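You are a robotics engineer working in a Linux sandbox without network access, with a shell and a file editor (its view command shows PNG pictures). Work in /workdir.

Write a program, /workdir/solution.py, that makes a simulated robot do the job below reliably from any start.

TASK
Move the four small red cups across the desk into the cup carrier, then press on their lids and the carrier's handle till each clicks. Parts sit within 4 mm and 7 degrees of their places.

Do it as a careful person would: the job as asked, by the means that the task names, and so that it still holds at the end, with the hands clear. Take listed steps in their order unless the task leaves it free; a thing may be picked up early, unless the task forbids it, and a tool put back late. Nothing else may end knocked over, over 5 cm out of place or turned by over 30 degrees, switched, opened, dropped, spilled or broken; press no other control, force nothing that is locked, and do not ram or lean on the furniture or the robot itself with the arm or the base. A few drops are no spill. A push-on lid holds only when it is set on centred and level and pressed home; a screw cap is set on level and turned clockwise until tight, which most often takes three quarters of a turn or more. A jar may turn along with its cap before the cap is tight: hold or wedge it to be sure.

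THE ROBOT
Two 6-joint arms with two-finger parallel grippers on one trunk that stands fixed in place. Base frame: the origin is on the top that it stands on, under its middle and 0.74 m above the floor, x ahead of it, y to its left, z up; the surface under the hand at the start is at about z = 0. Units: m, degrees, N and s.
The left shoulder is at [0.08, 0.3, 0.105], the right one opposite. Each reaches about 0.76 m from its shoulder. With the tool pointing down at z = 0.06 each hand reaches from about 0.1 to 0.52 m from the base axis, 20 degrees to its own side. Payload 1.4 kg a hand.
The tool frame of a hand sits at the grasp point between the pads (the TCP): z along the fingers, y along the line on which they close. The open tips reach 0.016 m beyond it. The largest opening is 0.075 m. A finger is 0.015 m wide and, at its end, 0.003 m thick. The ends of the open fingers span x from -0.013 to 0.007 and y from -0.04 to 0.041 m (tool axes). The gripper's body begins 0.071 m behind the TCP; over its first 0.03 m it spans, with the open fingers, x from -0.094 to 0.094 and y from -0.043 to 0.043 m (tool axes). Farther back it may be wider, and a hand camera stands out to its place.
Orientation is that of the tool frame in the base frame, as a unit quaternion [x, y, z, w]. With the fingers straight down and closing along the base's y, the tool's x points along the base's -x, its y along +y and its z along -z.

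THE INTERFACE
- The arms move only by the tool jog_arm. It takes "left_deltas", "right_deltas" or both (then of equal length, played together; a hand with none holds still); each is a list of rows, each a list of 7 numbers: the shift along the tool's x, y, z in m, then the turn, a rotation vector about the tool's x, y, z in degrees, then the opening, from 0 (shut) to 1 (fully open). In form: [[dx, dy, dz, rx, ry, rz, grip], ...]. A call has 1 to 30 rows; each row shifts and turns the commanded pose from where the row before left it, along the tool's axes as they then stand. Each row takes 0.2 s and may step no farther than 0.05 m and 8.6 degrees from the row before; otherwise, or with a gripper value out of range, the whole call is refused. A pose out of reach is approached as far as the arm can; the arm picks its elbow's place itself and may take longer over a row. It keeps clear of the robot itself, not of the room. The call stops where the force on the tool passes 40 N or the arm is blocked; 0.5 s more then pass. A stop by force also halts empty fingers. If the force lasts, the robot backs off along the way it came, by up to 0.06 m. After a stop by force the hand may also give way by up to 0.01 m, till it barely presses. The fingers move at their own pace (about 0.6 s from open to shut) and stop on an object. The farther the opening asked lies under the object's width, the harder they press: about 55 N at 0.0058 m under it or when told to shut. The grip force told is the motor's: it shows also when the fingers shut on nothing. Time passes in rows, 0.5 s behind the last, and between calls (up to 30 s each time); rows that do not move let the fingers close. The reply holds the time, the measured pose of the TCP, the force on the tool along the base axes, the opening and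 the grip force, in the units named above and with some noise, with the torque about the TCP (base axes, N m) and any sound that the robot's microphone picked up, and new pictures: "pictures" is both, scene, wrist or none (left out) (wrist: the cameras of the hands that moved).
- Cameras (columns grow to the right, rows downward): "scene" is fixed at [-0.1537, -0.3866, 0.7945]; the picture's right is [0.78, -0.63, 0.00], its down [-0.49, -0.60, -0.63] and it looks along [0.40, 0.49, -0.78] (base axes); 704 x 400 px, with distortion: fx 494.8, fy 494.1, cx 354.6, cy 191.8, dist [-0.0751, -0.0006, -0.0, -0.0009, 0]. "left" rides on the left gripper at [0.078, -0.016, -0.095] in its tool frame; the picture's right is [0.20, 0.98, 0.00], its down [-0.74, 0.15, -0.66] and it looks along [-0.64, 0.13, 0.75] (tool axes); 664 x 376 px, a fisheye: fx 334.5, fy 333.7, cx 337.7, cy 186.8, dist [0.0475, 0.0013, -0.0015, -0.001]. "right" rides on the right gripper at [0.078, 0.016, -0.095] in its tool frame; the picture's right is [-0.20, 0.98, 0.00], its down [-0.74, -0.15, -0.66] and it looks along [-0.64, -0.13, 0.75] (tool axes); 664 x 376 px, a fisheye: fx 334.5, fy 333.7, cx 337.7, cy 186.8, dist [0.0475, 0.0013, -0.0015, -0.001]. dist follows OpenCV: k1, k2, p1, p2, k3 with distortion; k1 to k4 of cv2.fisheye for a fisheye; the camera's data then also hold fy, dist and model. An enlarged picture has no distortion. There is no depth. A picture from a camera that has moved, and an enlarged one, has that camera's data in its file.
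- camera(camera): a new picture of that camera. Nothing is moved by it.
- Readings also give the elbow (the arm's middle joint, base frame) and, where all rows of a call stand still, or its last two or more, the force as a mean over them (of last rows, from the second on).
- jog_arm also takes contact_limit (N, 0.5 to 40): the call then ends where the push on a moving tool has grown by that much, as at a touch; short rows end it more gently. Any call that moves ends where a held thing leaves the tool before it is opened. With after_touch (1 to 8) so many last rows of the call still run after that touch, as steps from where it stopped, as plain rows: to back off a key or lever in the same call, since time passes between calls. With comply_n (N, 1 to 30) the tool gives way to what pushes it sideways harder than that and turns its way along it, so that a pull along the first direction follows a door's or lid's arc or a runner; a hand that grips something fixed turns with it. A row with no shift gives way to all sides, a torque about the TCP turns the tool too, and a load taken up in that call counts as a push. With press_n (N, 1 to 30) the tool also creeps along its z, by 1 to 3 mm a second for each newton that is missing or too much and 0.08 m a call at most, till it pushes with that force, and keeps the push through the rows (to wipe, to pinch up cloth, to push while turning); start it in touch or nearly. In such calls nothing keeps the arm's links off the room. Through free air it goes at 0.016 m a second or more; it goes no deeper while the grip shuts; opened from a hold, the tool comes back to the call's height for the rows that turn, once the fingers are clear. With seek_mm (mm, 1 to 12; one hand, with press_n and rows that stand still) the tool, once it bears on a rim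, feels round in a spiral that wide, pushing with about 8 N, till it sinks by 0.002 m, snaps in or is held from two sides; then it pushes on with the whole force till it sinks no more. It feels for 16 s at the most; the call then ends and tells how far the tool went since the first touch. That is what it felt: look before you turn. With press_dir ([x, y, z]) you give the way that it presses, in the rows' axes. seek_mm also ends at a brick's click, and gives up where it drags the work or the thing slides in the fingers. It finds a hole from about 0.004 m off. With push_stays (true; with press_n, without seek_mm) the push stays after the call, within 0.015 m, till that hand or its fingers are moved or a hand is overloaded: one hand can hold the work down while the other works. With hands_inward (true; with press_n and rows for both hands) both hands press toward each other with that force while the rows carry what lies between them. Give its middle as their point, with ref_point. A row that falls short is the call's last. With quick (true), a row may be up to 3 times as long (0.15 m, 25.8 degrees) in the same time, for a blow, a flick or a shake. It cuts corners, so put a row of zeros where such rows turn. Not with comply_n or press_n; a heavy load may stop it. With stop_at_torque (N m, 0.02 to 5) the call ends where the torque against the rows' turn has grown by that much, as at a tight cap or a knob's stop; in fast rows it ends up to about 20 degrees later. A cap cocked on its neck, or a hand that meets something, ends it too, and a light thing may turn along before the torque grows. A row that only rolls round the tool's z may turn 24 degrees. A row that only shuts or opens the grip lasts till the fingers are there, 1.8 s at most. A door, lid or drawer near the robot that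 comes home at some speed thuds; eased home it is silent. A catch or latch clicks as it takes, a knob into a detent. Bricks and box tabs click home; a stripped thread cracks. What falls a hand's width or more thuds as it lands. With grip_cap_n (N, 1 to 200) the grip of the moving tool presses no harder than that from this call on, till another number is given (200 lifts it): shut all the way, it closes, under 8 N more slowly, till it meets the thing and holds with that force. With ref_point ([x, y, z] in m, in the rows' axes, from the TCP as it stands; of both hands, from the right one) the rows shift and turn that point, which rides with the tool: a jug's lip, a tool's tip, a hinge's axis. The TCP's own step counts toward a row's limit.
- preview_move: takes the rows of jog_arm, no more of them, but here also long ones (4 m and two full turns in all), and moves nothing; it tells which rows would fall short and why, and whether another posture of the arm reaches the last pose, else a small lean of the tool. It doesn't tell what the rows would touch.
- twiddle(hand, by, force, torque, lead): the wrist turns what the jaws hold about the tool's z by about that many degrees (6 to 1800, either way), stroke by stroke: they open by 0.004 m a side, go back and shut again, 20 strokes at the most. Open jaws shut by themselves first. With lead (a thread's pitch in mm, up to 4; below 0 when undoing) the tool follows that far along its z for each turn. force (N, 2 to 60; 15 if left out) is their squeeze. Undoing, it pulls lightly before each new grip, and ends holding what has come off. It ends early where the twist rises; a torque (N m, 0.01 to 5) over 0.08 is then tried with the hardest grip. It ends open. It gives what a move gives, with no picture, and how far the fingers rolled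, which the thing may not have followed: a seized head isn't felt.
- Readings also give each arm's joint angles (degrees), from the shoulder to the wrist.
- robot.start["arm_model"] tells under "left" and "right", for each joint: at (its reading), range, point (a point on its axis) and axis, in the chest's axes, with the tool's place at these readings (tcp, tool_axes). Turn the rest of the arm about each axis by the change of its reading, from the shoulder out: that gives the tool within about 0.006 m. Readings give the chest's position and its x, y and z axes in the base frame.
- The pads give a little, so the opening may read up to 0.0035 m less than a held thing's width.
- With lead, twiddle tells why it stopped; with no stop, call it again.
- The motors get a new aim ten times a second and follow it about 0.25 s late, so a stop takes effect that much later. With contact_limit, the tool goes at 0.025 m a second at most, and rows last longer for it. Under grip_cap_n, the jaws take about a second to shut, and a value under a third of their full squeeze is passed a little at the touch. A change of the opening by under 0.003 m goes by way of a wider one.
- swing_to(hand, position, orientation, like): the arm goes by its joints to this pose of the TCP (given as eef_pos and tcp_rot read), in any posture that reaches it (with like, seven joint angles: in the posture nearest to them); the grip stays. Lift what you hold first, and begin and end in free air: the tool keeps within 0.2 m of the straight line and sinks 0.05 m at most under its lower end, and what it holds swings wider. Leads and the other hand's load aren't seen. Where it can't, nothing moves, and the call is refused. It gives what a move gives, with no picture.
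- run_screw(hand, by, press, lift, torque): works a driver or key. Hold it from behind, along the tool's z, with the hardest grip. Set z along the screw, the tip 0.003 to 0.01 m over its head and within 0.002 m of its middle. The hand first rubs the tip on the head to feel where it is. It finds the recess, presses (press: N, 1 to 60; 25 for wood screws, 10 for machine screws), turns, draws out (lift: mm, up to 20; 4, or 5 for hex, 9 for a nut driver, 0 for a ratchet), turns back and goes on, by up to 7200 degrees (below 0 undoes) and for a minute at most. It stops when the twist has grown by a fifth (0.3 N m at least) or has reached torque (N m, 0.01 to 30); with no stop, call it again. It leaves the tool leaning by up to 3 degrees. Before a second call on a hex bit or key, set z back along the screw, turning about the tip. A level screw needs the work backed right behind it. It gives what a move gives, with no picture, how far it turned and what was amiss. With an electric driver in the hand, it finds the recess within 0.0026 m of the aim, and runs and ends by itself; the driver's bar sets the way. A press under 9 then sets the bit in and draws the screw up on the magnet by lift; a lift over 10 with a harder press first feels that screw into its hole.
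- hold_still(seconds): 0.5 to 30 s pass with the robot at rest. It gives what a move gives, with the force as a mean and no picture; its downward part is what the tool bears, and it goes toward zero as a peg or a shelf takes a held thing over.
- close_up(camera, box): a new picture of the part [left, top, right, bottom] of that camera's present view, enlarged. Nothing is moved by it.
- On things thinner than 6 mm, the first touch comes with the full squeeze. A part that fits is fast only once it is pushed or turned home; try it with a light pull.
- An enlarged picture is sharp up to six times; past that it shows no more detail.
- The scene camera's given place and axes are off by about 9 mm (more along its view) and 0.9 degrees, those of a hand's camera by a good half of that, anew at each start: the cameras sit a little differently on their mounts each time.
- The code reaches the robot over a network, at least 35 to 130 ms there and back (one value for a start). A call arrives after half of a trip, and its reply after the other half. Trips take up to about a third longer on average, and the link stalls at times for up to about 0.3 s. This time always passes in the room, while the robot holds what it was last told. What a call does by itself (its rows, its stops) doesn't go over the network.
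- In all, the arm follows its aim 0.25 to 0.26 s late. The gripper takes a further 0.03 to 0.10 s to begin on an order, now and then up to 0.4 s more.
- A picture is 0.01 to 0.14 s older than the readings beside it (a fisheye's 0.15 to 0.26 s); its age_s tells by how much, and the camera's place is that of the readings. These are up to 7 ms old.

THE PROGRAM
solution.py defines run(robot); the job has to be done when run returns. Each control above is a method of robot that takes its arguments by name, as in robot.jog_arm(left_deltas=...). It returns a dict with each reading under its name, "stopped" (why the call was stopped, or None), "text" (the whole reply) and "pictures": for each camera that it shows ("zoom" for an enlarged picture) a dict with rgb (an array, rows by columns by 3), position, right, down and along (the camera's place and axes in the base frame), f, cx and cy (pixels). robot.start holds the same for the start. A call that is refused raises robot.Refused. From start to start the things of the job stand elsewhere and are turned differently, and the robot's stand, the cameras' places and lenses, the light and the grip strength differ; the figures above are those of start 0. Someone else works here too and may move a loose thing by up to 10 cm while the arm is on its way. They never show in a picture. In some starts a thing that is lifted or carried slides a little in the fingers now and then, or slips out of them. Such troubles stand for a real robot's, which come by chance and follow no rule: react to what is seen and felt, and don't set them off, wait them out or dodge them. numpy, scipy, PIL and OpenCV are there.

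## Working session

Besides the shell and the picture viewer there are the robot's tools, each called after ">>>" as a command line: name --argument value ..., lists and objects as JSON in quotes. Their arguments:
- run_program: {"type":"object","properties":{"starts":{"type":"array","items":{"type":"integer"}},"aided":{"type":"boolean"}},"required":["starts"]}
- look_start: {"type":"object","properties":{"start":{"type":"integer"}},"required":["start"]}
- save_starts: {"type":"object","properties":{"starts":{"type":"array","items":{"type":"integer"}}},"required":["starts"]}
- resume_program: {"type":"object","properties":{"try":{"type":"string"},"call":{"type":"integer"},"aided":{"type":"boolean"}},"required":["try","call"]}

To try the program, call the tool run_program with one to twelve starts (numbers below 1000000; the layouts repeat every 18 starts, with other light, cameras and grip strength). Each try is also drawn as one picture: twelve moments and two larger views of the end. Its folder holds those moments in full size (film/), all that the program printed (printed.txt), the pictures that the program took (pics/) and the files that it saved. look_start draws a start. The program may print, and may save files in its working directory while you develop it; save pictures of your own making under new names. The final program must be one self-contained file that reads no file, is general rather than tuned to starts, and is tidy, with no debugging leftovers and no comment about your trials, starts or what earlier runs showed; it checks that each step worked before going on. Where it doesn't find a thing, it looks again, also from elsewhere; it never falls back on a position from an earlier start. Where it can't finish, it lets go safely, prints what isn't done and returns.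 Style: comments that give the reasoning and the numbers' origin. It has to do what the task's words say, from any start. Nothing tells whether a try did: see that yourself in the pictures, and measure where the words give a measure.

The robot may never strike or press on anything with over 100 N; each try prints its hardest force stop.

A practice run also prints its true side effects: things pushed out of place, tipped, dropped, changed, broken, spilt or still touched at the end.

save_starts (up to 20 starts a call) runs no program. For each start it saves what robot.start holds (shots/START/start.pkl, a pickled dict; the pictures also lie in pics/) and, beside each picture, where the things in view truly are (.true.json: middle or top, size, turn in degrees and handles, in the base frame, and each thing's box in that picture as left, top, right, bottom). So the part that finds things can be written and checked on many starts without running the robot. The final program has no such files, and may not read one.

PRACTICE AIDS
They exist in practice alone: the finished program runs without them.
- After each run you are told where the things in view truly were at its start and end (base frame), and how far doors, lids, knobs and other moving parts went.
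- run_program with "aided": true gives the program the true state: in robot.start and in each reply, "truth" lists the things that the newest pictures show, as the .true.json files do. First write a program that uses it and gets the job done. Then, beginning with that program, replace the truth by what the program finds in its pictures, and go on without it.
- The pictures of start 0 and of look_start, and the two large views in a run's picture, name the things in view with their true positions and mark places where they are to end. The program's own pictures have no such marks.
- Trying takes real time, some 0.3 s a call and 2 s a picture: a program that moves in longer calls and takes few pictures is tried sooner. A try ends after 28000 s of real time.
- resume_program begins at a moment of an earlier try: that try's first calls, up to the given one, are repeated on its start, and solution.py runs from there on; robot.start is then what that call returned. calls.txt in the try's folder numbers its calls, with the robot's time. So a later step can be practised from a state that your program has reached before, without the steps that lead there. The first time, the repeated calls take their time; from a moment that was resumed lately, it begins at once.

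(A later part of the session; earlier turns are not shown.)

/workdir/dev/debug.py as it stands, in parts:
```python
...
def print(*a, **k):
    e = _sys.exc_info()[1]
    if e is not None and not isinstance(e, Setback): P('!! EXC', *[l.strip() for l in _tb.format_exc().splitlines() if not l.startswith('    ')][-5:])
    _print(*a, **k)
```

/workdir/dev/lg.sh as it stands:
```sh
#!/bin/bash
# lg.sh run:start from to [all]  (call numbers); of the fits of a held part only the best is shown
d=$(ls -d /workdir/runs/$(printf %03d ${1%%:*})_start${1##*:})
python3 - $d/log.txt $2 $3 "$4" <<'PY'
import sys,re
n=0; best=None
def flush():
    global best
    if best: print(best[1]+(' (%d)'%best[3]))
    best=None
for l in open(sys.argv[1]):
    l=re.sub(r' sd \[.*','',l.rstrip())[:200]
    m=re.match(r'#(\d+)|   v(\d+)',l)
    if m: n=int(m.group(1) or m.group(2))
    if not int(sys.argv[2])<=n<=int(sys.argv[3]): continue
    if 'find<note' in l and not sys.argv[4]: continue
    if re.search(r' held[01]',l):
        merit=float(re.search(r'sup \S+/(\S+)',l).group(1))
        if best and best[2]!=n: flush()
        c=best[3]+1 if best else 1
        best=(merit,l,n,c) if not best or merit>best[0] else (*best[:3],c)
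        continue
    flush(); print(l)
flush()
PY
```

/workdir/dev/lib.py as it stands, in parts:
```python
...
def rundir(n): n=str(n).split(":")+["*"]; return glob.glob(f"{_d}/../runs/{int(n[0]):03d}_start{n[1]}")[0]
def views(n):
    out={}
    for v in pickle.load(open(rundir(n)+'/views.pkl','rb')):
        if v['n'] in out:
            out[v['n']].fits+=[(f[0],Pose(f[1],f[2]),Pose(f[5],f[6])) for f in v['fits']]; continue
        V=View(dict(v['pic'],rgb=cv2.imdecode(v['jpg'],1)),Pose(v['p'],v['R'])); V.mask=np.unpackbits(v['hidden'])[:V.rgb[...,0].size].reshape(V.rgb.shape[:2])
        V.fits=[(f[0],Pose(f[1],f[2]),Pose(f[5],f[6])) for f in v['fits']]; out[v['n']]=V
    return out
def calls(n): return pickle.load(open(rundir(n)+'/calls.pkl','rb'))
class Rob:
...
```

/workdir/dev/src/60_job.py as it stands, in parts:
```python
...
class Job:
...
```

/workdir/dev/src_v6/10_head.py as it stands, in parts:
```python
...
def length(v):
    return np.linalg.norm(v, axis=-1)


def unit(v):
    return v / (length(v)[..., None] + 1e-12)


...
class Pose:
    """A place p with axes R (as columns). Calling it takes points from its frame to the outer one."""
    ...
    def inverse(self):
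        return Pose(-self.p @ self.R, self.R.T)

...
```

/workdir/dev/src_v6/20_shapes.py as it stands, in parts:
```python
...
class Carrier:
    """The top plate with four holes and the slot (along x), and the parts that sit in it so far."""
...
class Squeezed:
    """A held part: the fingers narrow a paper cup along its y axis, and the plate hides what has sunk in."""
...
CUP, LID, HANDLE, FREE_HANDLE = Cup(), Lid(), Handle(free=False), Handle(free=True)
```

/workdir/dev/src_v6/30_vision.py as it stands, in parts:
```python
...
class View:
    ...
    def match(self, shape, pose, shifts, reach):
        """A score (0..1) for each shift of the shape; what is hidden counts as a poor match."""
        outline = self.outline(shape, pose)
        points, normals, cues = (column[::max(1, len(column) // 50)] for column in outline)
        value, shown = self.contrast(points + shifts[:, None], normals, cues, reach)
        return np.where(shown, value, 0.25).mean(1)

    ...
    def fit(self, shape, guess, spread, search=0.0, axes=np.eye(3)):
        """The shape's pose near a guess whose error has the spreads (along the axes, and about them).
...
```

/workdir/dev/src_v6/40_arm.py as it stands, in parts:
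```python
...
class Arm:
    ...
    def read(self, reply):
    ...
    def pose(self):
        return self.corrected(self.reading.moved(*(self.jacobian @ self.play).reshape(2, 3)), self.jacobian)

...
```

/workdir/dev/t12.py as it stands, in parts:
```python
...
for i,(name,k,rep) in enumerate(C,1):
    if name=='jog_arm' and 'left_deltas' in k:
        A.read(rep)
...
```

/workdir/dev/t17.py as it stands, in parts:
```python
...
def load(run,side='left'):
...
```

```bash
cd /workdir/dev; ./lg.sh 26:78 72 90 | cut -c1-190; echo; ./lg.sh 26:85 120 136 | cut -c1-190; echo;  ./lg.sh 26:83 196 210 | cut -c1-190
```

```text
#72 140.6 l move<take n5 [292.5,396.7,104.7] F [0.5,-0.1,-3.7] gap 49.3 8N  err [1.8,0.6,-0.6] rot [0.1,-0.2,-0.1]
   v73 inspect<take held0.910 [299.6,394.6,36.7] d [-0.2,-0.1,3.1] tilt [0.1,0.4] yaw 21.3 sup 0.97/0.69 seen 0.66 (10)
#74 145.9 l move<go n20 [365.0,131.2,140.3] F [-5.7,4.2,-4.1] gap 49.3 8N  err [-1.2,-0.7,0.0] rot [-0.1,0.1,-0.0]
   v75 inspect<align held0.895 [365.0,137.4,73.3] d [-2.5,0.7,1.2] tilt [-0.1,1.2] yaw -27.9 sup 0.90/0.67 seen 0.66 (10)
   v75 track<align carrier [325.0,95.6,10.7] d [-0.4,1.5,-0.4] tilt [0.0,0.4] yaw 90.1 sup 0.95/0.58 seen 0.59
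#76 148.0 l move<settle n4 [367.8,135.9,121.3] F [5.4,-4.5,2.2] gap 49.3 8N  err [-1.0,1.1,-0.7] rot [0.6,0.3,-0.3] off [1.8,1.4,40.8]
#77 149.4 l nudge<settle n4 [368.0,135.9,121.3] F [3.1,-3.1,1.0] gap 49.3 7N  e 1.6 1.7 went [-0.0,-0.1,0.1,-0.1,0.1,0.6]
#78 150.7 l nudge<settle n4 [369.7,134.6,121.7] F [4.8,-3.1,1.4] gap 49.3 7N  e 1.5 1.6 went [0.0,0.0,-0.1,-0.4,0.1,0.5]
   v79 inspect<align held0.895 [369.7,139.5,54.6] d [-0.1,0.0,0.1] tilt [0.3,0.2] yaw -27.1 sup 0.82/0.63 seen 0.66 (10)
   v79 track<align carrier [326.1,95.1,11.3] d [1.1,-0.6,0.6] tilt [0.1,0.1] yaw 90.4 sup 0.88/0.50 seen 0.61
#80 152.7 l nudge<settle n4 [370.6,133.9,121.4] F [6.6,-4.1,3.0] gap 49.3 7N  e 1.7 1.8 went [-0.0,-0.1,0.2,-0.4,-0.1,0.7]
#81 154.1 l nudge<settle n4 [368.8,134.2,119.2] F [5.8,-4.4,2.9] gap 49.3 8N  e 2.1 2.2 went [0.0,0.1,0.4,0.0,-0.0,0.6]
   v82 inspect<align held0.910 [370.3,138.7,50.3] d [1.1,-0.3,-1.9] tilt [0.2,1.1] yaw -25.6 sup 0.78/0.58 seen 0.66 (10)
   v82 track<align carrier [326.4,95.5,11.5] d [0.3,0.4,0.2] tilt [0.2,0.0] yaw 90.4 sup 0.90/0.50 seen 0.60
#83 156.2 l move<lower n5 [366.2,133.4,109.5] F [7.2,-2.3,2.0] gap 49.3 8N  err [-0.3,0.1,1.0] rot [-0.1,0.2,-0.1] off [-0.0,0.6,25.5]
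   v84 inspect<lower held0.865 [365.6,140.2,43.4] d [-3.9,1.1,3.0] tilt [0.2,0.1] yaw -25.7 sup 0.79/0.53 seen 0.56 (10)
   v84 track<lower carrier [326.9,94.6,11.5] d [0.5,-0.8,-0.0] tilt [-0.0,0.0] yaw 89.8 sup 0.90/0.54 seen 0.52
!! the cup did not go home put<work
#85 158.3 l recover<persist n4 [366.1,133.4,109.4] F [7.7,-2.7,2.3] gap 49.3 8N
#86 160.1 l move<recover n6 [367.0,132.5,143.9] F [-3.5,3.8,-2.7] gap 49.3 8N  err [1.1,-1.0,-0.3] rot [-0.2,-0.6,0.0]
   v87 track<recover carrier [325.4,95.1,11.0] d [-1.5,0.5,-0.5] tilt [-0.0,0.3] yaw 90.2 sup 0.95/0.62 seen 0.53
#88 161.7 l move<go n4 [367.8,132.4,140.5] F [-0.7,-0.9,3.3] gap 49.3 8N  err [-2.8,-1.0,2.5] rot [0.1,0.3,-0.1]
   v89 inspect<align held0.895 [368.6,136.9,73.4] d [2.7,-0.9,-1.3] tilt [-0.1,0.1] yaw -27.7 sup 0.86/0.64 seen 0.66 (10)
   v89 track<align carrier [326.1,94.9,10.7] d [0.7,-0.2,-0.3] tilt [0.0,0.2] yaw 90.2 sup 0.95/0.58 seen 0.60
#90 163.8 l move<settle n4 [368.4,133.4,120.9] F [-0.6,-0.9,2.6] gap 49.3 8N  err [-0.9,-0.4,-1.2] rot [-0.1,-0.0,-0.3] off [-0.5,0.9,40.3]

   v120 follow<take cup [389.8,192.0,10.9] d [-1.1,-0.2,-0.1] tilt [0.2,-0.0] yaw -0.0 sup 0.88/0.74 seen 1.00
#121 227.5 l move<settle n6 [388.0,195.1,75.4] F [-0.3,-1.5,2.8] gap 75.0 0N  err [0.3,-0.4,1.2] rot [0.2,-0.0,-0.0]
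   v122 follow<take cup [389.6,192.1,10.4] d [-0.2,0.1,-0.5] tilt [0.2,0.2] yaw 0.0 sup 0.96/0.71 seen 0.93
#123 230.8 l fingers<take n3 [387.7,195.3,73.0] F [-3.1,0.2,2.2] gap 49.2 8N grip_cap_n=6
#124 232.1 l fingers<take n3 [387.7,195.3,73.0] F [-2.5,0.5,1.8] gap 49.2 8N grip_cap_n=6
#125 233.7 l move<take n5 [387.3,196.1,96.1] F [0.2,0.0,-2.6] gap 49.2 8N  err [-0.5,0.8,-5.1] rot [0.2,0.6,0.0]
   v126 inspect<take held0.910 [388.3,192.4,33.3] d [0.6,-0.3,2.1] tilt [0.1,0.9] yaw -17.9 sup 0.99/0.71 seen 0.65 (10)
#127 238.1 l move<go n16 [234.5,93.0,139.1] F [-3.2,4.7,-3.8] gap 49.2 8N  err [-1.3,-0.3,1.7] rot [-0.4,0.4,-0.4]
   v128 inspect<align held0.895 [230.0,88.2,77.3] d [-1.8,1.6,1.0] tilt [-0.1,0.8] yaw -50.9 sup 0.92/0.64 seen 0.65 (10)
   v128 track<align carrier [276.0,44.4,12.6] d [-0.1,-0.3,0.4] tilt [-0.1,0.2] yaw 89.6 sup 0.93/0.65 seen 0.41
#129 240.5 l move<settle n5 [238.1,95.2,118.9] F [3.1,-4.7,2.5] gap 49.2 8N  err [0.3,2.1,-1.1] rot [0.5,-0.4,-0.1] off [2.7,-0.8,40.4]
#130 242.0 l nudge<settle n4 [237.2,93.0,118.9] F [2.9,-1.8,1.4] gap 49.2 8N  e 2.0 2.1 went [0.5,0.1,-0.0,-0.2,0.2,-0.1]
   v131 inspect<align held0.895 [233.5,88.4,57.2] d [-0.1,0.1,0.1] tilt [0.3,-0.6] yaw -51.3 sup 0.92/0.71 seen 0.65 (10)
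   v131 track<align carrier [274.9,44.4,12.1] d [-1.1,0.0,-0.6] tilt [-0.1,0.5] yaw 89.5 sup 0.77/0.44 seen 0.47
#132 244.6 l move<lower n6 [238.9,92.9,103.8] F [-0.5,-0.1,2.6] gap 49.2 8N  err [1.1,-0.4,1.6] rot [-0.2,-0.5,0.2] off [-0.6,-1.7,26.1]
   v133 inspect<lower held0.940 [236.7,84.3,39.2] d [2.7,-2.4,-3.0] tilt [-0.3,0.3] yaw -51.0 sup 0.85/0.62 seen 0.56 (10)
   v133 track<lower carrier [275.1,43.8,11.6] d [0.2,-0.6,-0.5] tilt [-0.3,0.3] yaw 89.4 sup 0.78/0.49 seen 0.51
!! the cup did not go home put<work
#134 247.1 l recover<persist n4 [239.0,93.0,103.6] F [-1.0,-0.7,3.0] gap 49.2 8N
#135 249.0 l move<recover n6 [238.9,93.6,140.9] F [-3.8,3.3,-4.2] gap 49.2 8N  err [-0.2,0.7,-2.6] rot [0.0,0.1,-0.2]
   v136 track<recover carrier [274.8,44.7,12.0] d [-0.3,0.9,0.4] tilt [-0.1,0.3] yaw 89.5 sup 0.92/0.64 seen 0.43

#196 340.4 r move<press n2 [367.3,9.1,103.5] F [0.3,0.9,3.4] gap 61.2 29N  err [0.0,0.1,0.3] rot [0.1,-0.1,-0.1] off [1.0,-0.1,-1.8]
#197 341.8 r fingers<let_go n3 [367.2,9.5,103.2] F [1.4,1.1,3.4] gap 74.9 0N
#198 343.4 r move<let_go n5 [367.3,9.7,143.5] F [-5.7,-5.6,-4.0] gap 74.9 0N  err [0.5,0.5,0.7] rot [0.4,-0.4,0.0]
   v199 track<put carrier [326.4,43.1,10.2] d [-1.8,-0.7,-1.3] tilt [-0.2,0.5] yaw 90.4 sup 0.85/0.55 seen 0.62
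   v199 sits<put lid [370.6,0.8,83.4] d [0.1,0.1,-0.1] tilt [-0.2,0.5] yaw 90.4 sup 0.90/0.68 seen 1.00
#200 347.9 r move<go n15 [189.8,-185.8,162.0] F [1.6,2.5,2.7] gap 74.9 0N  err [-3.4,1.4,2.8] rot [-0.0,0.4,0.2]
#202 353.3 r move<go n11 [189.2,-189.9,65.0] F [-0.8,-0.1,2.6] gap 74.9 0N  err [0.5,-1.4,-1.2] rot [-0.1,0.2,-0.3]
   v203 follow<take lid [192.7,-193.8,7.8] d [1.5,1.5,0.2] tilt [-0.4,-4.3] yaw 0.1 sup 0.80/0.44 seen 1.00
#204 355.0 r move<settle n5 [188.4,-186.6,47.4] F [4.8,1.2,2.9] gap 74.9 0N  err [0.1,-0.2,0.2] rot [0.3,-0.1,0.2]
   v205 follow<take lid [191.8,-194.7,7.3] d [-0.9,-0.9,-0.5] tilt [-0.3,-9.6] yaw 0.1 sup 0.96/0.67 seen 1.00
!! the right hand cannot reach [ 0.185 -0.196  0.032] reachable<settle
#206 356.7 r recover<persist n4 [188.5,-186.6,47.3] F [4.7,0.4,1.8] gap 74.9 0N
#207 359.9 r move<let_go n13 [187.6,-187.6,178.9] F [-1.0,-3.1,-5.1] gap 74.9 0N  err [-0.4,-0.2,-0.8] rot [0.0,0.0,0.0]
#209 365.3 r move<go n13 [284.0,5.0,210.0] F [-4.5,-7.9,-6.3] gap 74.9 0N  err [0.1,-0.0,-0.6] rot [-0.2,-0.1,-0.3]
   v210 track<review carrier [326.7,42.2,10.6] d [0.3,-1.0,0.4] tilt [-0.3,0.5] yaw 90.3 sup 0.83/0.41 seen 0.88
   v210 sits<review cup [370.7,-0.5,16.6] d [0.6,0.2,2.6] tilt [1.3,-3.2] yaw 90.4 sup 0.50/0.32 seen 1.00
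   v210 sits<review cup [284.1,-1.3,19.1] d [0.3,-0.2,4.3] tilt [0.2,-0.7] yaw 90.3 sup 0.72/0.45 seen 0.41
   v210 sits<review cup [370.1,85.5,14.4] d [0.5,-0.1,0.9] tilt [0.1,-0.6] yaw 90.3 sup 0.64/0.44 seen 1.00
   v210 sits<review cup [283.3,83.9,15.5] d [-0.1,-1.1,1.3] tilt [-0.0,0.3] yaw 90.3 sup 0.62/0.54 seen 1.00
   v210 sits<review lid [372.2,0.5,82.5] d [1.5,0.8,-1.5] tilt [-0.7,0.9] yaw 90.3 sup 0.94/0.73 seen 1.00
   v210 sits<review lid [285.1,0.6,83.3] d [0.7,1.3,-1.4] tilt [-1.3,-0.2] yaw 90.3 sup 0.85/0.51 seen 0.74
   v210 sits<review lid [375.1,86.5,86.7] d [4.9,0.6,3.2] tilt [-4.3,1.5] yaw 90.4 sup 0.27/0.20 seen 1.00
   v210 sits<review lid [288.5,87.9,86.0] d [4.5,2.4,1.8] tilt [-3.7,0.7] yaw 90.3 sup 0.28/0.19 seen 0.93
   v210 sits<review handle [326.6,42.1,29.6] d [-0.3,-0.1,0.0] tilt [-0.4,-0.2] yaw 91.1 sup 0.03/0.02 seen 1.00
```

View /workdir/runs/026_start70/film.png

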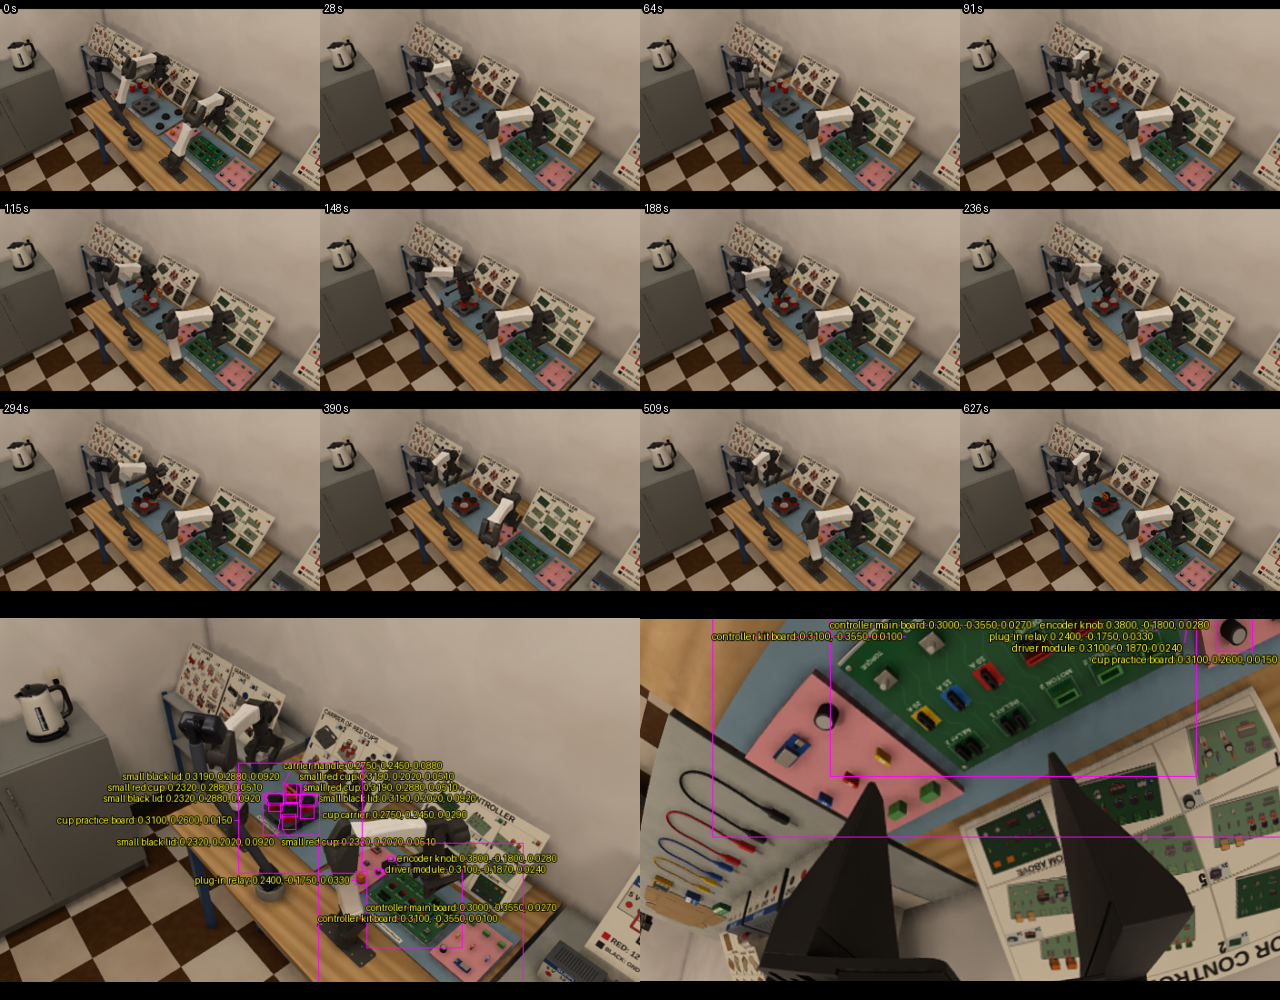

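```bash
cd /workdir/dev; cat > t25.py <<'E'
import glob,re,numpy as np,collections
rows=[]
for d in sorted(glob.glob('../runs/02[3456]_start*')):
    gap=None; cur=None; views=collections.OrderedDict(); ep=0
    for l in open(d+'/log.txt'):
        m=re.search(r'gap (\S+) (\d+)N',l)
        if m: gap=float(m.group(1)); F=int(m.group(2))
        if 'move<take' in l: ep+=1
        m=re.match(r'   v(\d+) inspect<(\w+) held(0\.\d+) .* sup (\S+)/(\S+)',l)
        if m:
            views.setdefault((ep,int(m.group(1)),m.group(2),gap,F),[]).append((float(m.group(3)),float(m.group(5)),float(m.group(4))))
    eps=collections.OrderedDict()
    for k,v in views.items():
        v=v[-10:]
        eps.setdefault(k[0],[]).append((k,v))
    for e,L in eps.items():
        M=np.array([[x[1] for x in v] for k,v in L if len(v)==10]); W=np.array([x[0] for x in L[0][1]])
        if len(W)!=10: continue
        rows.append((d[-11:],L[0][0][3],L[0][0][4],W[M.argmax(1)],W[M.sum(0).argmax()],[k[2] for k,v in L],M))
for r in rows[::4]: print(r[0],r[1],r[2],r[3],r[4])
g=np.array([r[1] for r in rows]); w=np.array([r[4] for r in rows]); print(len(g),np.corrcoef(g,w)[0,1],np.polyfit(g,w,1),g.mean(),g.std(),w.mean(),w.std())
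for lo in np.arange(46,56,0.5):
    s=(g>=lo)&(g<lo+.5)
    if s.any(): print(lo,s.sum(),w[s].mean().round(3),w[s].std().round(3))
for nm in ('take','align','lower'):
    x=np.array([a-r[4] for r in rows for a,n in zip(r[3],r[5]) if n==nm]); print(nm,len(x),x.mean().round(4),x.std().round(4))
    x=np.array([a for r in rows for a,n in zip(r[3],r[5]) if n==nm]); print(nm,len(x),x.mean().round(4),x.std().round(4))
print(np.mean([r[6].mean(0) for r in rows],0).round(3))
E
python3 t25.py
```

```text
023_start36 52.2 5 [0.94  0.925 0.925 0.925 0.925 0.925 0.955] 0.925
023_start37 52.1 4 [0.955 0.925 0.925 0.925 0.94  0.955] 0.955
023_start43 52.1 4 [0.955 0.925 0.925 0.925 0.925 0.97 ] 0.925
023_start43 50.5 6 [0.925 0.91  0.91  0.925 0.925] 0.925
023_start44 52.2 4 [0.94  0.925 0.94  0.94  0.94  0.925 0.94 ] 0.94
023_start45 52.2 4 [0.955 0.94  0.94  0.94  0.955] 0.94
023_start46 49.4 7 [0.925 0.895 0.91  0.91  0.91  0.895 0.925] 0.91
023_start47 52.2 4 [0.955 0.94  0.94  0.94  0.955] 0.94
023_start48 49.4 9 [0.91  0.895 0.895 0.91  0.895] 0.895
023_start49 51.0 4 [0.94  0.865 0.895 0.88  0.895] 0.895
023_start51 49.6 8 [0.91  0.895 0.895 0.895 0.895 0.88 ] 0.895
023_start52 49.6 8 [0.91  0.895 0.895 0.895 0.895 0.895] 0.895
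023_start53 51.8 4 [0.94  0.925 0.925 0.925 0.94  0.94 ] 0.94
024_start47 51.6 6 [0.94  0.925 0.925 0.925 0.925] 0.925
024_start54 48.8 8 [0.91  0.895 0.895 0.895 0.895 0.88 ] 0.895
024_start55 52.4 4 [0.955 0.94  0.94  0.94  0.94 ] 0.94
024_start56 50.1 6 [0.925 0.91  0.91  0.91  0.91 ] 0.91
024_start57 52.1 4 [0.955 0.94  0.94  0.955 0.955] 0.94
024_start58 52.2 4 [0.955 0.94  0.94  0.94  0.94 ] 0.94
024_start59 48.4 9 [0.91  0.895 0.895 0.91  0.925] 0.91
024_start60 49.4 8 [0.91  0.895 0.895 0.91  0.91 ] 0.895
024_start61 49.2 8 [0.91  0.895 0.895 0.895 0.91  0.91 ] 0.895
024_start62 52.2 4 [0.955 0.925 0.94  0.925 0.94  0.925 0.925 0.925] 0.94
024_start63 50.4 8 [0.925 0.91  0.91  0.94  0.91 ] 0.91
024_start64 49.2 7 [0.925 0.91  0.91  0.925 0.91 ] 0.91
025_start65 49.1 8 [0.91  0.895 0.895 0.895 0.895 0.895] 0.895
025_start66 52.2 4 [0.955 0.925 0.925 0.94  0.94 ] 0.94
025_start67 49.0 8 [0.91  0.895 0.895 0.91  0.91 ] 0.91
025_start68 49.1 9 [0.91  0.895 0.895 0.895 0.895] 0.895
025_start69 52.1 4 [0.94  0.925 0.91  0.88  0.895 0.925 0.94  0.925 0.88  0.88  0.94  0.94
 0.895 0.91  0.925 0.94  0.94  0.94  0.955] 0.925
025_start70 52.4 4 [0.955 0.925 0.925 0.925 0.925 0.925 0.94 ] 0.925
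025_start71 52.3 4 [0.955 0.94  0.94  0.955 0.955] 0.94
025_start72 48.8 9 [0.91  0.895 0.895 0.895 0.895] 0.895
025_start73 49.6 8 [0.925 0.895 0.895 0.91  0.91 ] 0.91
025_start74 50.0 6 [0.94  0.91  0.91  0.91  0.925 0.925] 0.94
025_start75 52.3 4 [0.955 0.94  0.94  0.94  0.94  0.94  0.925] 0.94
025_start76 49.7 7 [0.91  0.895 0.895 0.895 0.895] 0.91
026_start70 52.4 4 [0.955 0.97  0.94  0.94  0.91  0.925] 0.94
026_start77 50.8 4 [0.955 0.88  0.88  0.88  0.88  0.88 ] 0.88
026_start78 48.9 9 [0.91  0.895 0.895 0.895 0.91  0.91 ] 0.895
026_start79 49.3 8 [0.925 0.895 0.895 0.895 0.91  0.94 ] 0.91
026_start80 52.1 3 [0.955 0.925 0.94  0.94  0.955] 0.94
026_start81 52.1 4 [0.955 0.94  0.94  0.94  0.925 0.955] 0.94
026_start82 49.3 7 [0.91  0.91  0.91  0.895 0.91 ] 0.91
026_start83 49.4 9 [0.91  0.895 0.895 0.895 0.895 0.91  0.895] 0.895
026_start84 52.3 5 [0.94  0.925 0.925 0.925 0.94 ] 0.925
026_start85 49.2 8 [0.91  0.895 0.895 0.94  0.895 0.895 0.925 0.91 ] 0.895
026_start86 49.6 8 [0.91  0.895 0.895 0.895 0.925] 0.895
026_start88 49.5 8 [0.91  0.895 0.895 0.88  0.895] 0.895
193 0.7966432417311785 [0.01233471 0.29346654] 50.39948186528497 1.3583553530704602 0.9151295336787565 0.02103189801181612
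48.0 6 0.89 0.011
48.5 13 0.897 0.008
49.0 55 0.901 0.009
49.5 21 0.902 0.01
50.0 16 0.912 0.012
50.5 13 0.918 0.014
51.0 5 0.91 0.021
51.5 10 0.934 0.019
52.0 54 0.939 0.014
take 193 0.0132 0.0131
take 193 0.9283 0.0193
align 577 -0.0054 0.0123
align 577 0.9095 0.0196
lower 397 -0.0031 0.0172
lower 397 0.9118 0.0226
[0.366 0.406 0.468 0.535 0.556 0.567 0.538 0.501 0.459 0.414]
```

```bash
cd /workdir/dev; cat t22.py; cat lib.py; cat t23.py | head -50
```

```text
# offline test of inspect on recorded pictures: run n_prev n
from lib import *
import sys
def test(run,n0,n,shape,sunk=0):
    V=views(run); J=Job(Rob(run)); a=J.arm; D=pickle.load(open(rundir(run)+'/views.pkl','rb'))
    for v in D:
        for f in v['fits']:
            if f[0]=='Fingers' and not a.awake: a.mount=Pose(f[1],f[2]).inverse()@Pose(v['p'],v['R']); a.awake=True
    tool0=V[n0].pose@a.mount.inverse(); tool=V[n].pose@a.mount.inverse()
    a.held=tool0.inverse()@[f for f in V[n0].fits if f[0]=='Squeezed'][0][1]; a.load=shape; a.width=0.91
    C=calls(run)[1]; a.read([c[2] for c in C[:n] if c[0]=='jog_arm'][-1]); a.reading=tool
    v=[v for v in D if v['n']==n][0]; pic=dict(v['pic'],rgb=cv2.imdecode(v['jpg'],1))
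    a.snapshot=lambda:(pic,tool,a.jacobian,a.gap); old=a.held; t=time.time()
    try: view=J.inspect(sunk)
    except Setback as e: print(run,n,e); return overlay(V[n],[],1)
    f=a.view(loaded=False); s=f.fit(Squeezed(shape,a.width,sunk),tool@a.held,[1e-4]*6)
    print(run,n,'w',a.width,'moved',a.held.less(old)[:3]*1e3,a.held.less(old)[3:]/DEG,'foot',(tool@a.held).p*1e3,'sup',s.support,time.time()-t)
    return overlay(f,[(Squeezed(shape,a.width,sunk),tool@a.held)],1)
ims=[test('21:20',122,125,CUP,0.006),test('21:20',122,131,CUP),test('21:19',128,133,CUP,0.006),test('21:19',128,139,CUP),test('19:0',63,65,CUP),test('19:0',63,74,CUP,0.006)]
cv2.imwrite('a.png',np.vstack([np.hstack(ims[i:i+2]) for i in (0,2,4)]))
import glob,os,pickle,json,time
_d=os.path.dirname(os.path.abspath(__file__))
exec(''.join(open(f).read() for f in sorted(glob.glob(_d+'/src/[0-9]*.py'))))
np.set_printoptions(precision=1,suppress=True,linewidth=200)
def png(f):
    d=json.load(open(f[:-4]+'.json')); d['rgb']=cv2.imread(f)[...,::-1].copy(); return d
def start(s): return pickle.load(open(f'{_d}/../shots/{s}/start.pkl','rb'))
def truth(s,name):
    T={}
    for c in ['scene','left','right']:
        for t in json.load(open(f'{_d}/../shots/{s}/pics/000_{c}.true.json'))['things']: T[(t['name'],tuple(t['centre']))]=t
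    return [t for t in T.values() if name in t['name']]
def overlay(view,items,k=2):
    im=cv2.resize(view.rgb[...,::-1],None,fx=k,fy=k,interpolation=cv2.INTER_CUBIC).clip(0,255)
    im=(255*(im/255.)**0.65).astype(np.uint8)
    h=cv2.resize(view.cues[...,HIDDEN].astype(np.uint8),None,fx=k,fy=k,interpolation=cv2.INTER_NEAREST)
    cv2.drawContours(im,cv2.findContours(h,cv2.RETR_LIST,cv2.CHAIN_APPROX_SIMPLE)[0],-1,(255,0,255),1)
    for shape,pose in items:
        P,N,C=view.outline(shape,pose); off,sc,found,shown=view.edges(P,N,C,2)
        for u,o,f,s in zip(view.pixels(P),off,found,shown):
            if s and np.abs(u).max()<1e4: cv2.circle(im,tuple(int(v) for v in ((u+0.5)*k-0.5)*8),9,(0,255,0) if f and abs(o)<1 else (0,255,255),-1,cv2.LINE_AA,3)
    return im
def rundir(n): n=str(n).split(":")+["*"]; return glob.glob(f"{_d}/../runs/{int(n[0]):03d}_start{n[1]}")[0]
def views(n):
    out={}
    for v in pickle.load(open(rundir(n)+'/views.pkl','rb')):
        if v['n'] in out:
            out[v['n']].fits+=[(f[0],Pose(f[1],f[2]),Pose(f[5],f[6])) for f in v['fits']]; continue
        V=View(dict(v['pic'],rgb=cv2.imdecode(v['jpg'],1)),Pose(v['p'],v['R'])); V.mask=np.unpackbits(v['hidden'])[:V.rgb[...,0].size].reshape(V.rgb.shape[:2])
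        V.fits=[(f[0],Pose(f[1],f[2]),Pose(f[5],f[6])) for f in v['fits']]; out[v['n']]=V
    return out
def calls(n): return pickle.load(open(rundir(n)+'/calls.pkl','rb'))
class Rob:
    def __init__(s,n): s.start=dict(calls(n)[0],pictures=start(0)['pictures'])
# offline replay of inspect for the handle: prints new vs old foot
from lib import *
import sys,re
def replay(run,show=(),quiet=False):
    V=views(run); J=Job(Rob(run)); a=J.arm; D=pickle.load(open(rundir(run)+'/views.pkl','rb')); C=calls(run)[1]
    log=open(rundir(run)+'/log.txt').read().split('\n')
    for v in D:
        for f in v['fits']:
            if f[0]=='Fingers' and not a.awake: a.mount=Pose(f[1],f[2]).inverse()@Pose(v['p'],v['R']); a.awake=True
    ns=[]
    for l in log:
        m=re.match(r'   v(\d+) inspect',l)
        if m:
            n=int(m.group(1)); r=[c[2] for c in C[:n] if c[0]=='jog_arm'][-1]
            if r['left_finger_gap']<0.012 and n not in ns: ns.append(n)
    ims=[]; first=True; out=[]
    for n in ns:
        tool=V[n].pose@a.mount.inverse(); F=[f for f in V[n].fits if f[0]=='Squeezed']
        if first: a.held=tool.inverse()@F[0][2]; a.load=HANDLE; a.width=1.0; first=False; h0=a.held
        a.read([c[2] for c in C[:n] if c[0]=='jog_arm'][-1]); a.reading=tool
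        v=[v for v in D if v['n']==n][0]; pic=dict(v['pic'],rgb=cv2.imdecode(v['jpg'],1))
        a.snapshot=lambda:(pic,tool,a.jacobian,a.gap); t=time.time()
        try: view=J.inspect()
        except Setback as e: print(run,n,e); continue
        t=time.time()-t
        f=a.view(loaded=False); s=f.fit(Squeezed(HANDLE,1.0),tool@a.held,[1e-4]*6)
        old=F[0][1]; d=(tool@a.held).p-old.p
        nxt=[l for l in log if l.startswith(f'#{n+1} ') and 'enter' in l]
        extra=''
        if nxt:
            for k in range(1,9):
                l=[l for l in log if l.startswith(f'#{n+k} ')]
                if l and ' off ' in l[0] and ('enter' in l[0] or 'press' in l[0]) and (k==1 or 'snap' in l[0]):
                    off=np.array(eval(l[0].split(' off ')[1])); at=[f for f in V[n].fits if f[0]=='Carrier'][-1][1]
                    extra+=f" | {'snap' if 'snap' in l[0] else 'enter'} F{l[0].split(' F ')[1].split(' ')[0]} {off} -> {off+d@at.R*1e3}"
        if not quiet or nxt: print(run,n,'held',a.held.p*1e3,'rot',a.held.less(h0)[3:]/DEG,'new-old',d*1e3,'sup %.2f %.2f %.1fs'%(s.support,s.merit,t),extra)
        if n in show: ims.append(overlay(f,[(Squeezed(HANDLE,1.0),tool@a.held)],3)[:900,800:1250])
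    if ims: cv2.imwrite('a.png',np.hstack(ims))
if __name__=='__main__':
    if len(sys.argv)>1 and ':' in sys.argv[1]: replay(sys.argv[1],list(map(int,sys.argv[2:])))
    else:
        for d in sorted(glob.glob('/workdir/runs/%03d_*'%int(sys.argv[1]))): replay(sys.argv[1]+':'+d.split('start')[1],quiet=True)
```

```bash
cd /workdir/dev; cat > t26.py <<'E'
# replay of the held-cup fits with the width taken from the gap; reports lateral offsets at the 'lower' stages
from lib import *
import sys,re
from multiprocessing import Pool
def replay(run):
    V=views(run); J=Job(Rob(run)); a=J.arm; D=pickle.load(open(rundir(run)+'/views.pkl','rb')); C=calls(run)[1]
    log=open(rundir(run)+'/log.txt').read().split('\n')
    for v in D:
        for f in v['fits']:
            if f[0]=='Fingers' and not a.awake: a.mount=Pose(f[1],f[2]).inverse()@Pose(v['p'],v['R']); a.awake=True
    ns={}
    for l in log:
        m=re.match(r'   v(\d+) inspect<(\w+) held0\.(\d+).* sup (\S+)/(\S+)',l)
        if m: ns.setdefault(int(m.group(1)),[m.group(2),[]])[1].append((float(m.group(5)),float('0.'+m.group(3))))
    out=[]; held={}; k=0
    for n,(kind,L) in ns.items():
        r=[c[2] for c in C[:n] if c[0]=='jog_arm'][-1]
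        if 'left_deltas' not in [c for c in C[:n] if c[0]=='jog_arm'][-1][1]: continue
        tool=V[n].pose@a.mount.inverse(); F=[f for f in V[n].fits if f[0]=='Squeezed']
        a.read(r); a.reading=tool; a.load=CUP
        k=k+1 if kind=='lower' else 0
        sunk={0:0,1:0.009,2:0.0305}.get(k,0)
        v=[v for v in D if v['n']==n][0]; pic=dict(v['pic'],rgb=cv2.imdecode(v['jpg'],1))
        view=a.view((pic,tool,a.jacobian,a.gap),loaded=False)
        i=int(np.argmax([x[0] for x in L[-10:]])); old=F[-10:][i][1]; res={'old':(old,L[-10:][i][0])}
        for name,w,spread in VAR(a.gap):
            if kind=='take': held[name]=tool.inverse()@F[0][2]
            s=view.fit(Squeezed(CUP,w,sunk),tool@held[name],spread,0.005,tool.R); held[name]=tool.inverse()@s; res[name]=(s,s.support)
        car=[f for f in V[n].fits if f[0]=='Carrier']
        if car:
            at=car[-1][1]; hole=min(Carrier.holes,key=lambda h:length((at(h)-old.p)[:2]))
            out.append((run,n,kind,k,a.gap,L[-10:][i][1],{name:np.r_[(at.inverse()(s.p)-hole),(s.p-at(hole))@unit(-tool.R[:,0]*(1,1,0)),(s.p-at(hole))@tool.R[:,1],sup] for name,(s,sup) in res.items()}))
    return out
def VAR(gap):
    w=0.9+12.7*(gap-0.0492); sp=(0.003,0.002,0.003,0.02,0.06,0.02)
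    return [('w',w,sp),('w-',w-0.012,sp),('w+',w+0.012,sp)]
if __name__=='__main__':
    runs=['%d:%s'%(int(d.split('/')[-1][:3]),d.split('start')[1]) for d in sorted(glob.glob('/workdir/runs/02[456]_*'))]
    R=sum(Pool(2).map(replay,runs),[]); pickle.dump(R,open('t26.pkl','wb'))
    for k in (1,2):
        for name in R[0][6]:
            x=np.array([r[6][name] for r in R if r[3]==k]); lat=length(x[:,:2])*1e3
            print(k,name,len(x),'lat mean %.2f p90 %.2f max %.2f >5: %d'%(lat.mean(),np.percentile(lat,90),lat.max(),(lat>5).sum()),'fwd %.2f+-%.2f side %.2f+-%.2f z %.2f+-%.2f'%(x[:,3].mean()*1e3,x[:,3].std()*1e3,x[:,4].mean()*1e3,x[:,4].std()*1e3,x[:,2].mean()*1e3,x[:,2].std()*1e3),'sup %.2f'%x[:,5].mean())
E
OMP_NUM_THREADS=1 OPENBLAS_NUM_THREADS=1 timeout 560 python3 t26.py
```

```text
1 old 150 lat mean 1.74 p90 3.11 max 5.30 >5: 2 fwd -0.03+-1.78 side 0.25+-1.17 z 24.96+-2.04 sup 0.65
1 w 150 lat mean 1.43 p90 2.39 max 4.09 >5: 0 fwd 0.32+-1.23 side 0.30+-1.14 z 24.75+-2.06 sup 0.84
1 w- 150 lat mean 1.40 p90 2.91 max 4.76 >5: 0 fwd -0.69+-1.22 side 0.14+-1.14 z 25.36+-2.03 sup 0.84
1 w+ 150 lat mean 1.96 p90 3.05 max 4.33 >5: 0 fwd 1.35+-1.24 side 0.46+-1.15 z 24.20+-2.04 sup 0.84
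2 old 147 lat mean 1.78 p90 3.56 max 10.35 >5: 5 fwd -0.88+-1.96 side 0.02+-0.89 z 3.72+-1.72 sup 0.64
2 w 147 lat mean 1.32 p90 2.37 max 4.68 >5: 0 fwd -0.83+-0.97 side -0.01+-0.89 z 3.76+-1.83 sup 0.85
2 w- 147 lat mean 2.21 p90 3.23 max 5.93 >5: 2 fwd -1.99+-0.99 side -0.15+-0.90 z 4.35+-1.82 sup 0.84
2 w+ 147 lat mean 1.13 p90 1.96 max 3.16 >5: 0 fwd 0.40+-0.88 side 0.15+-0.88 z 3.16+-1.84 sup 0.85
```

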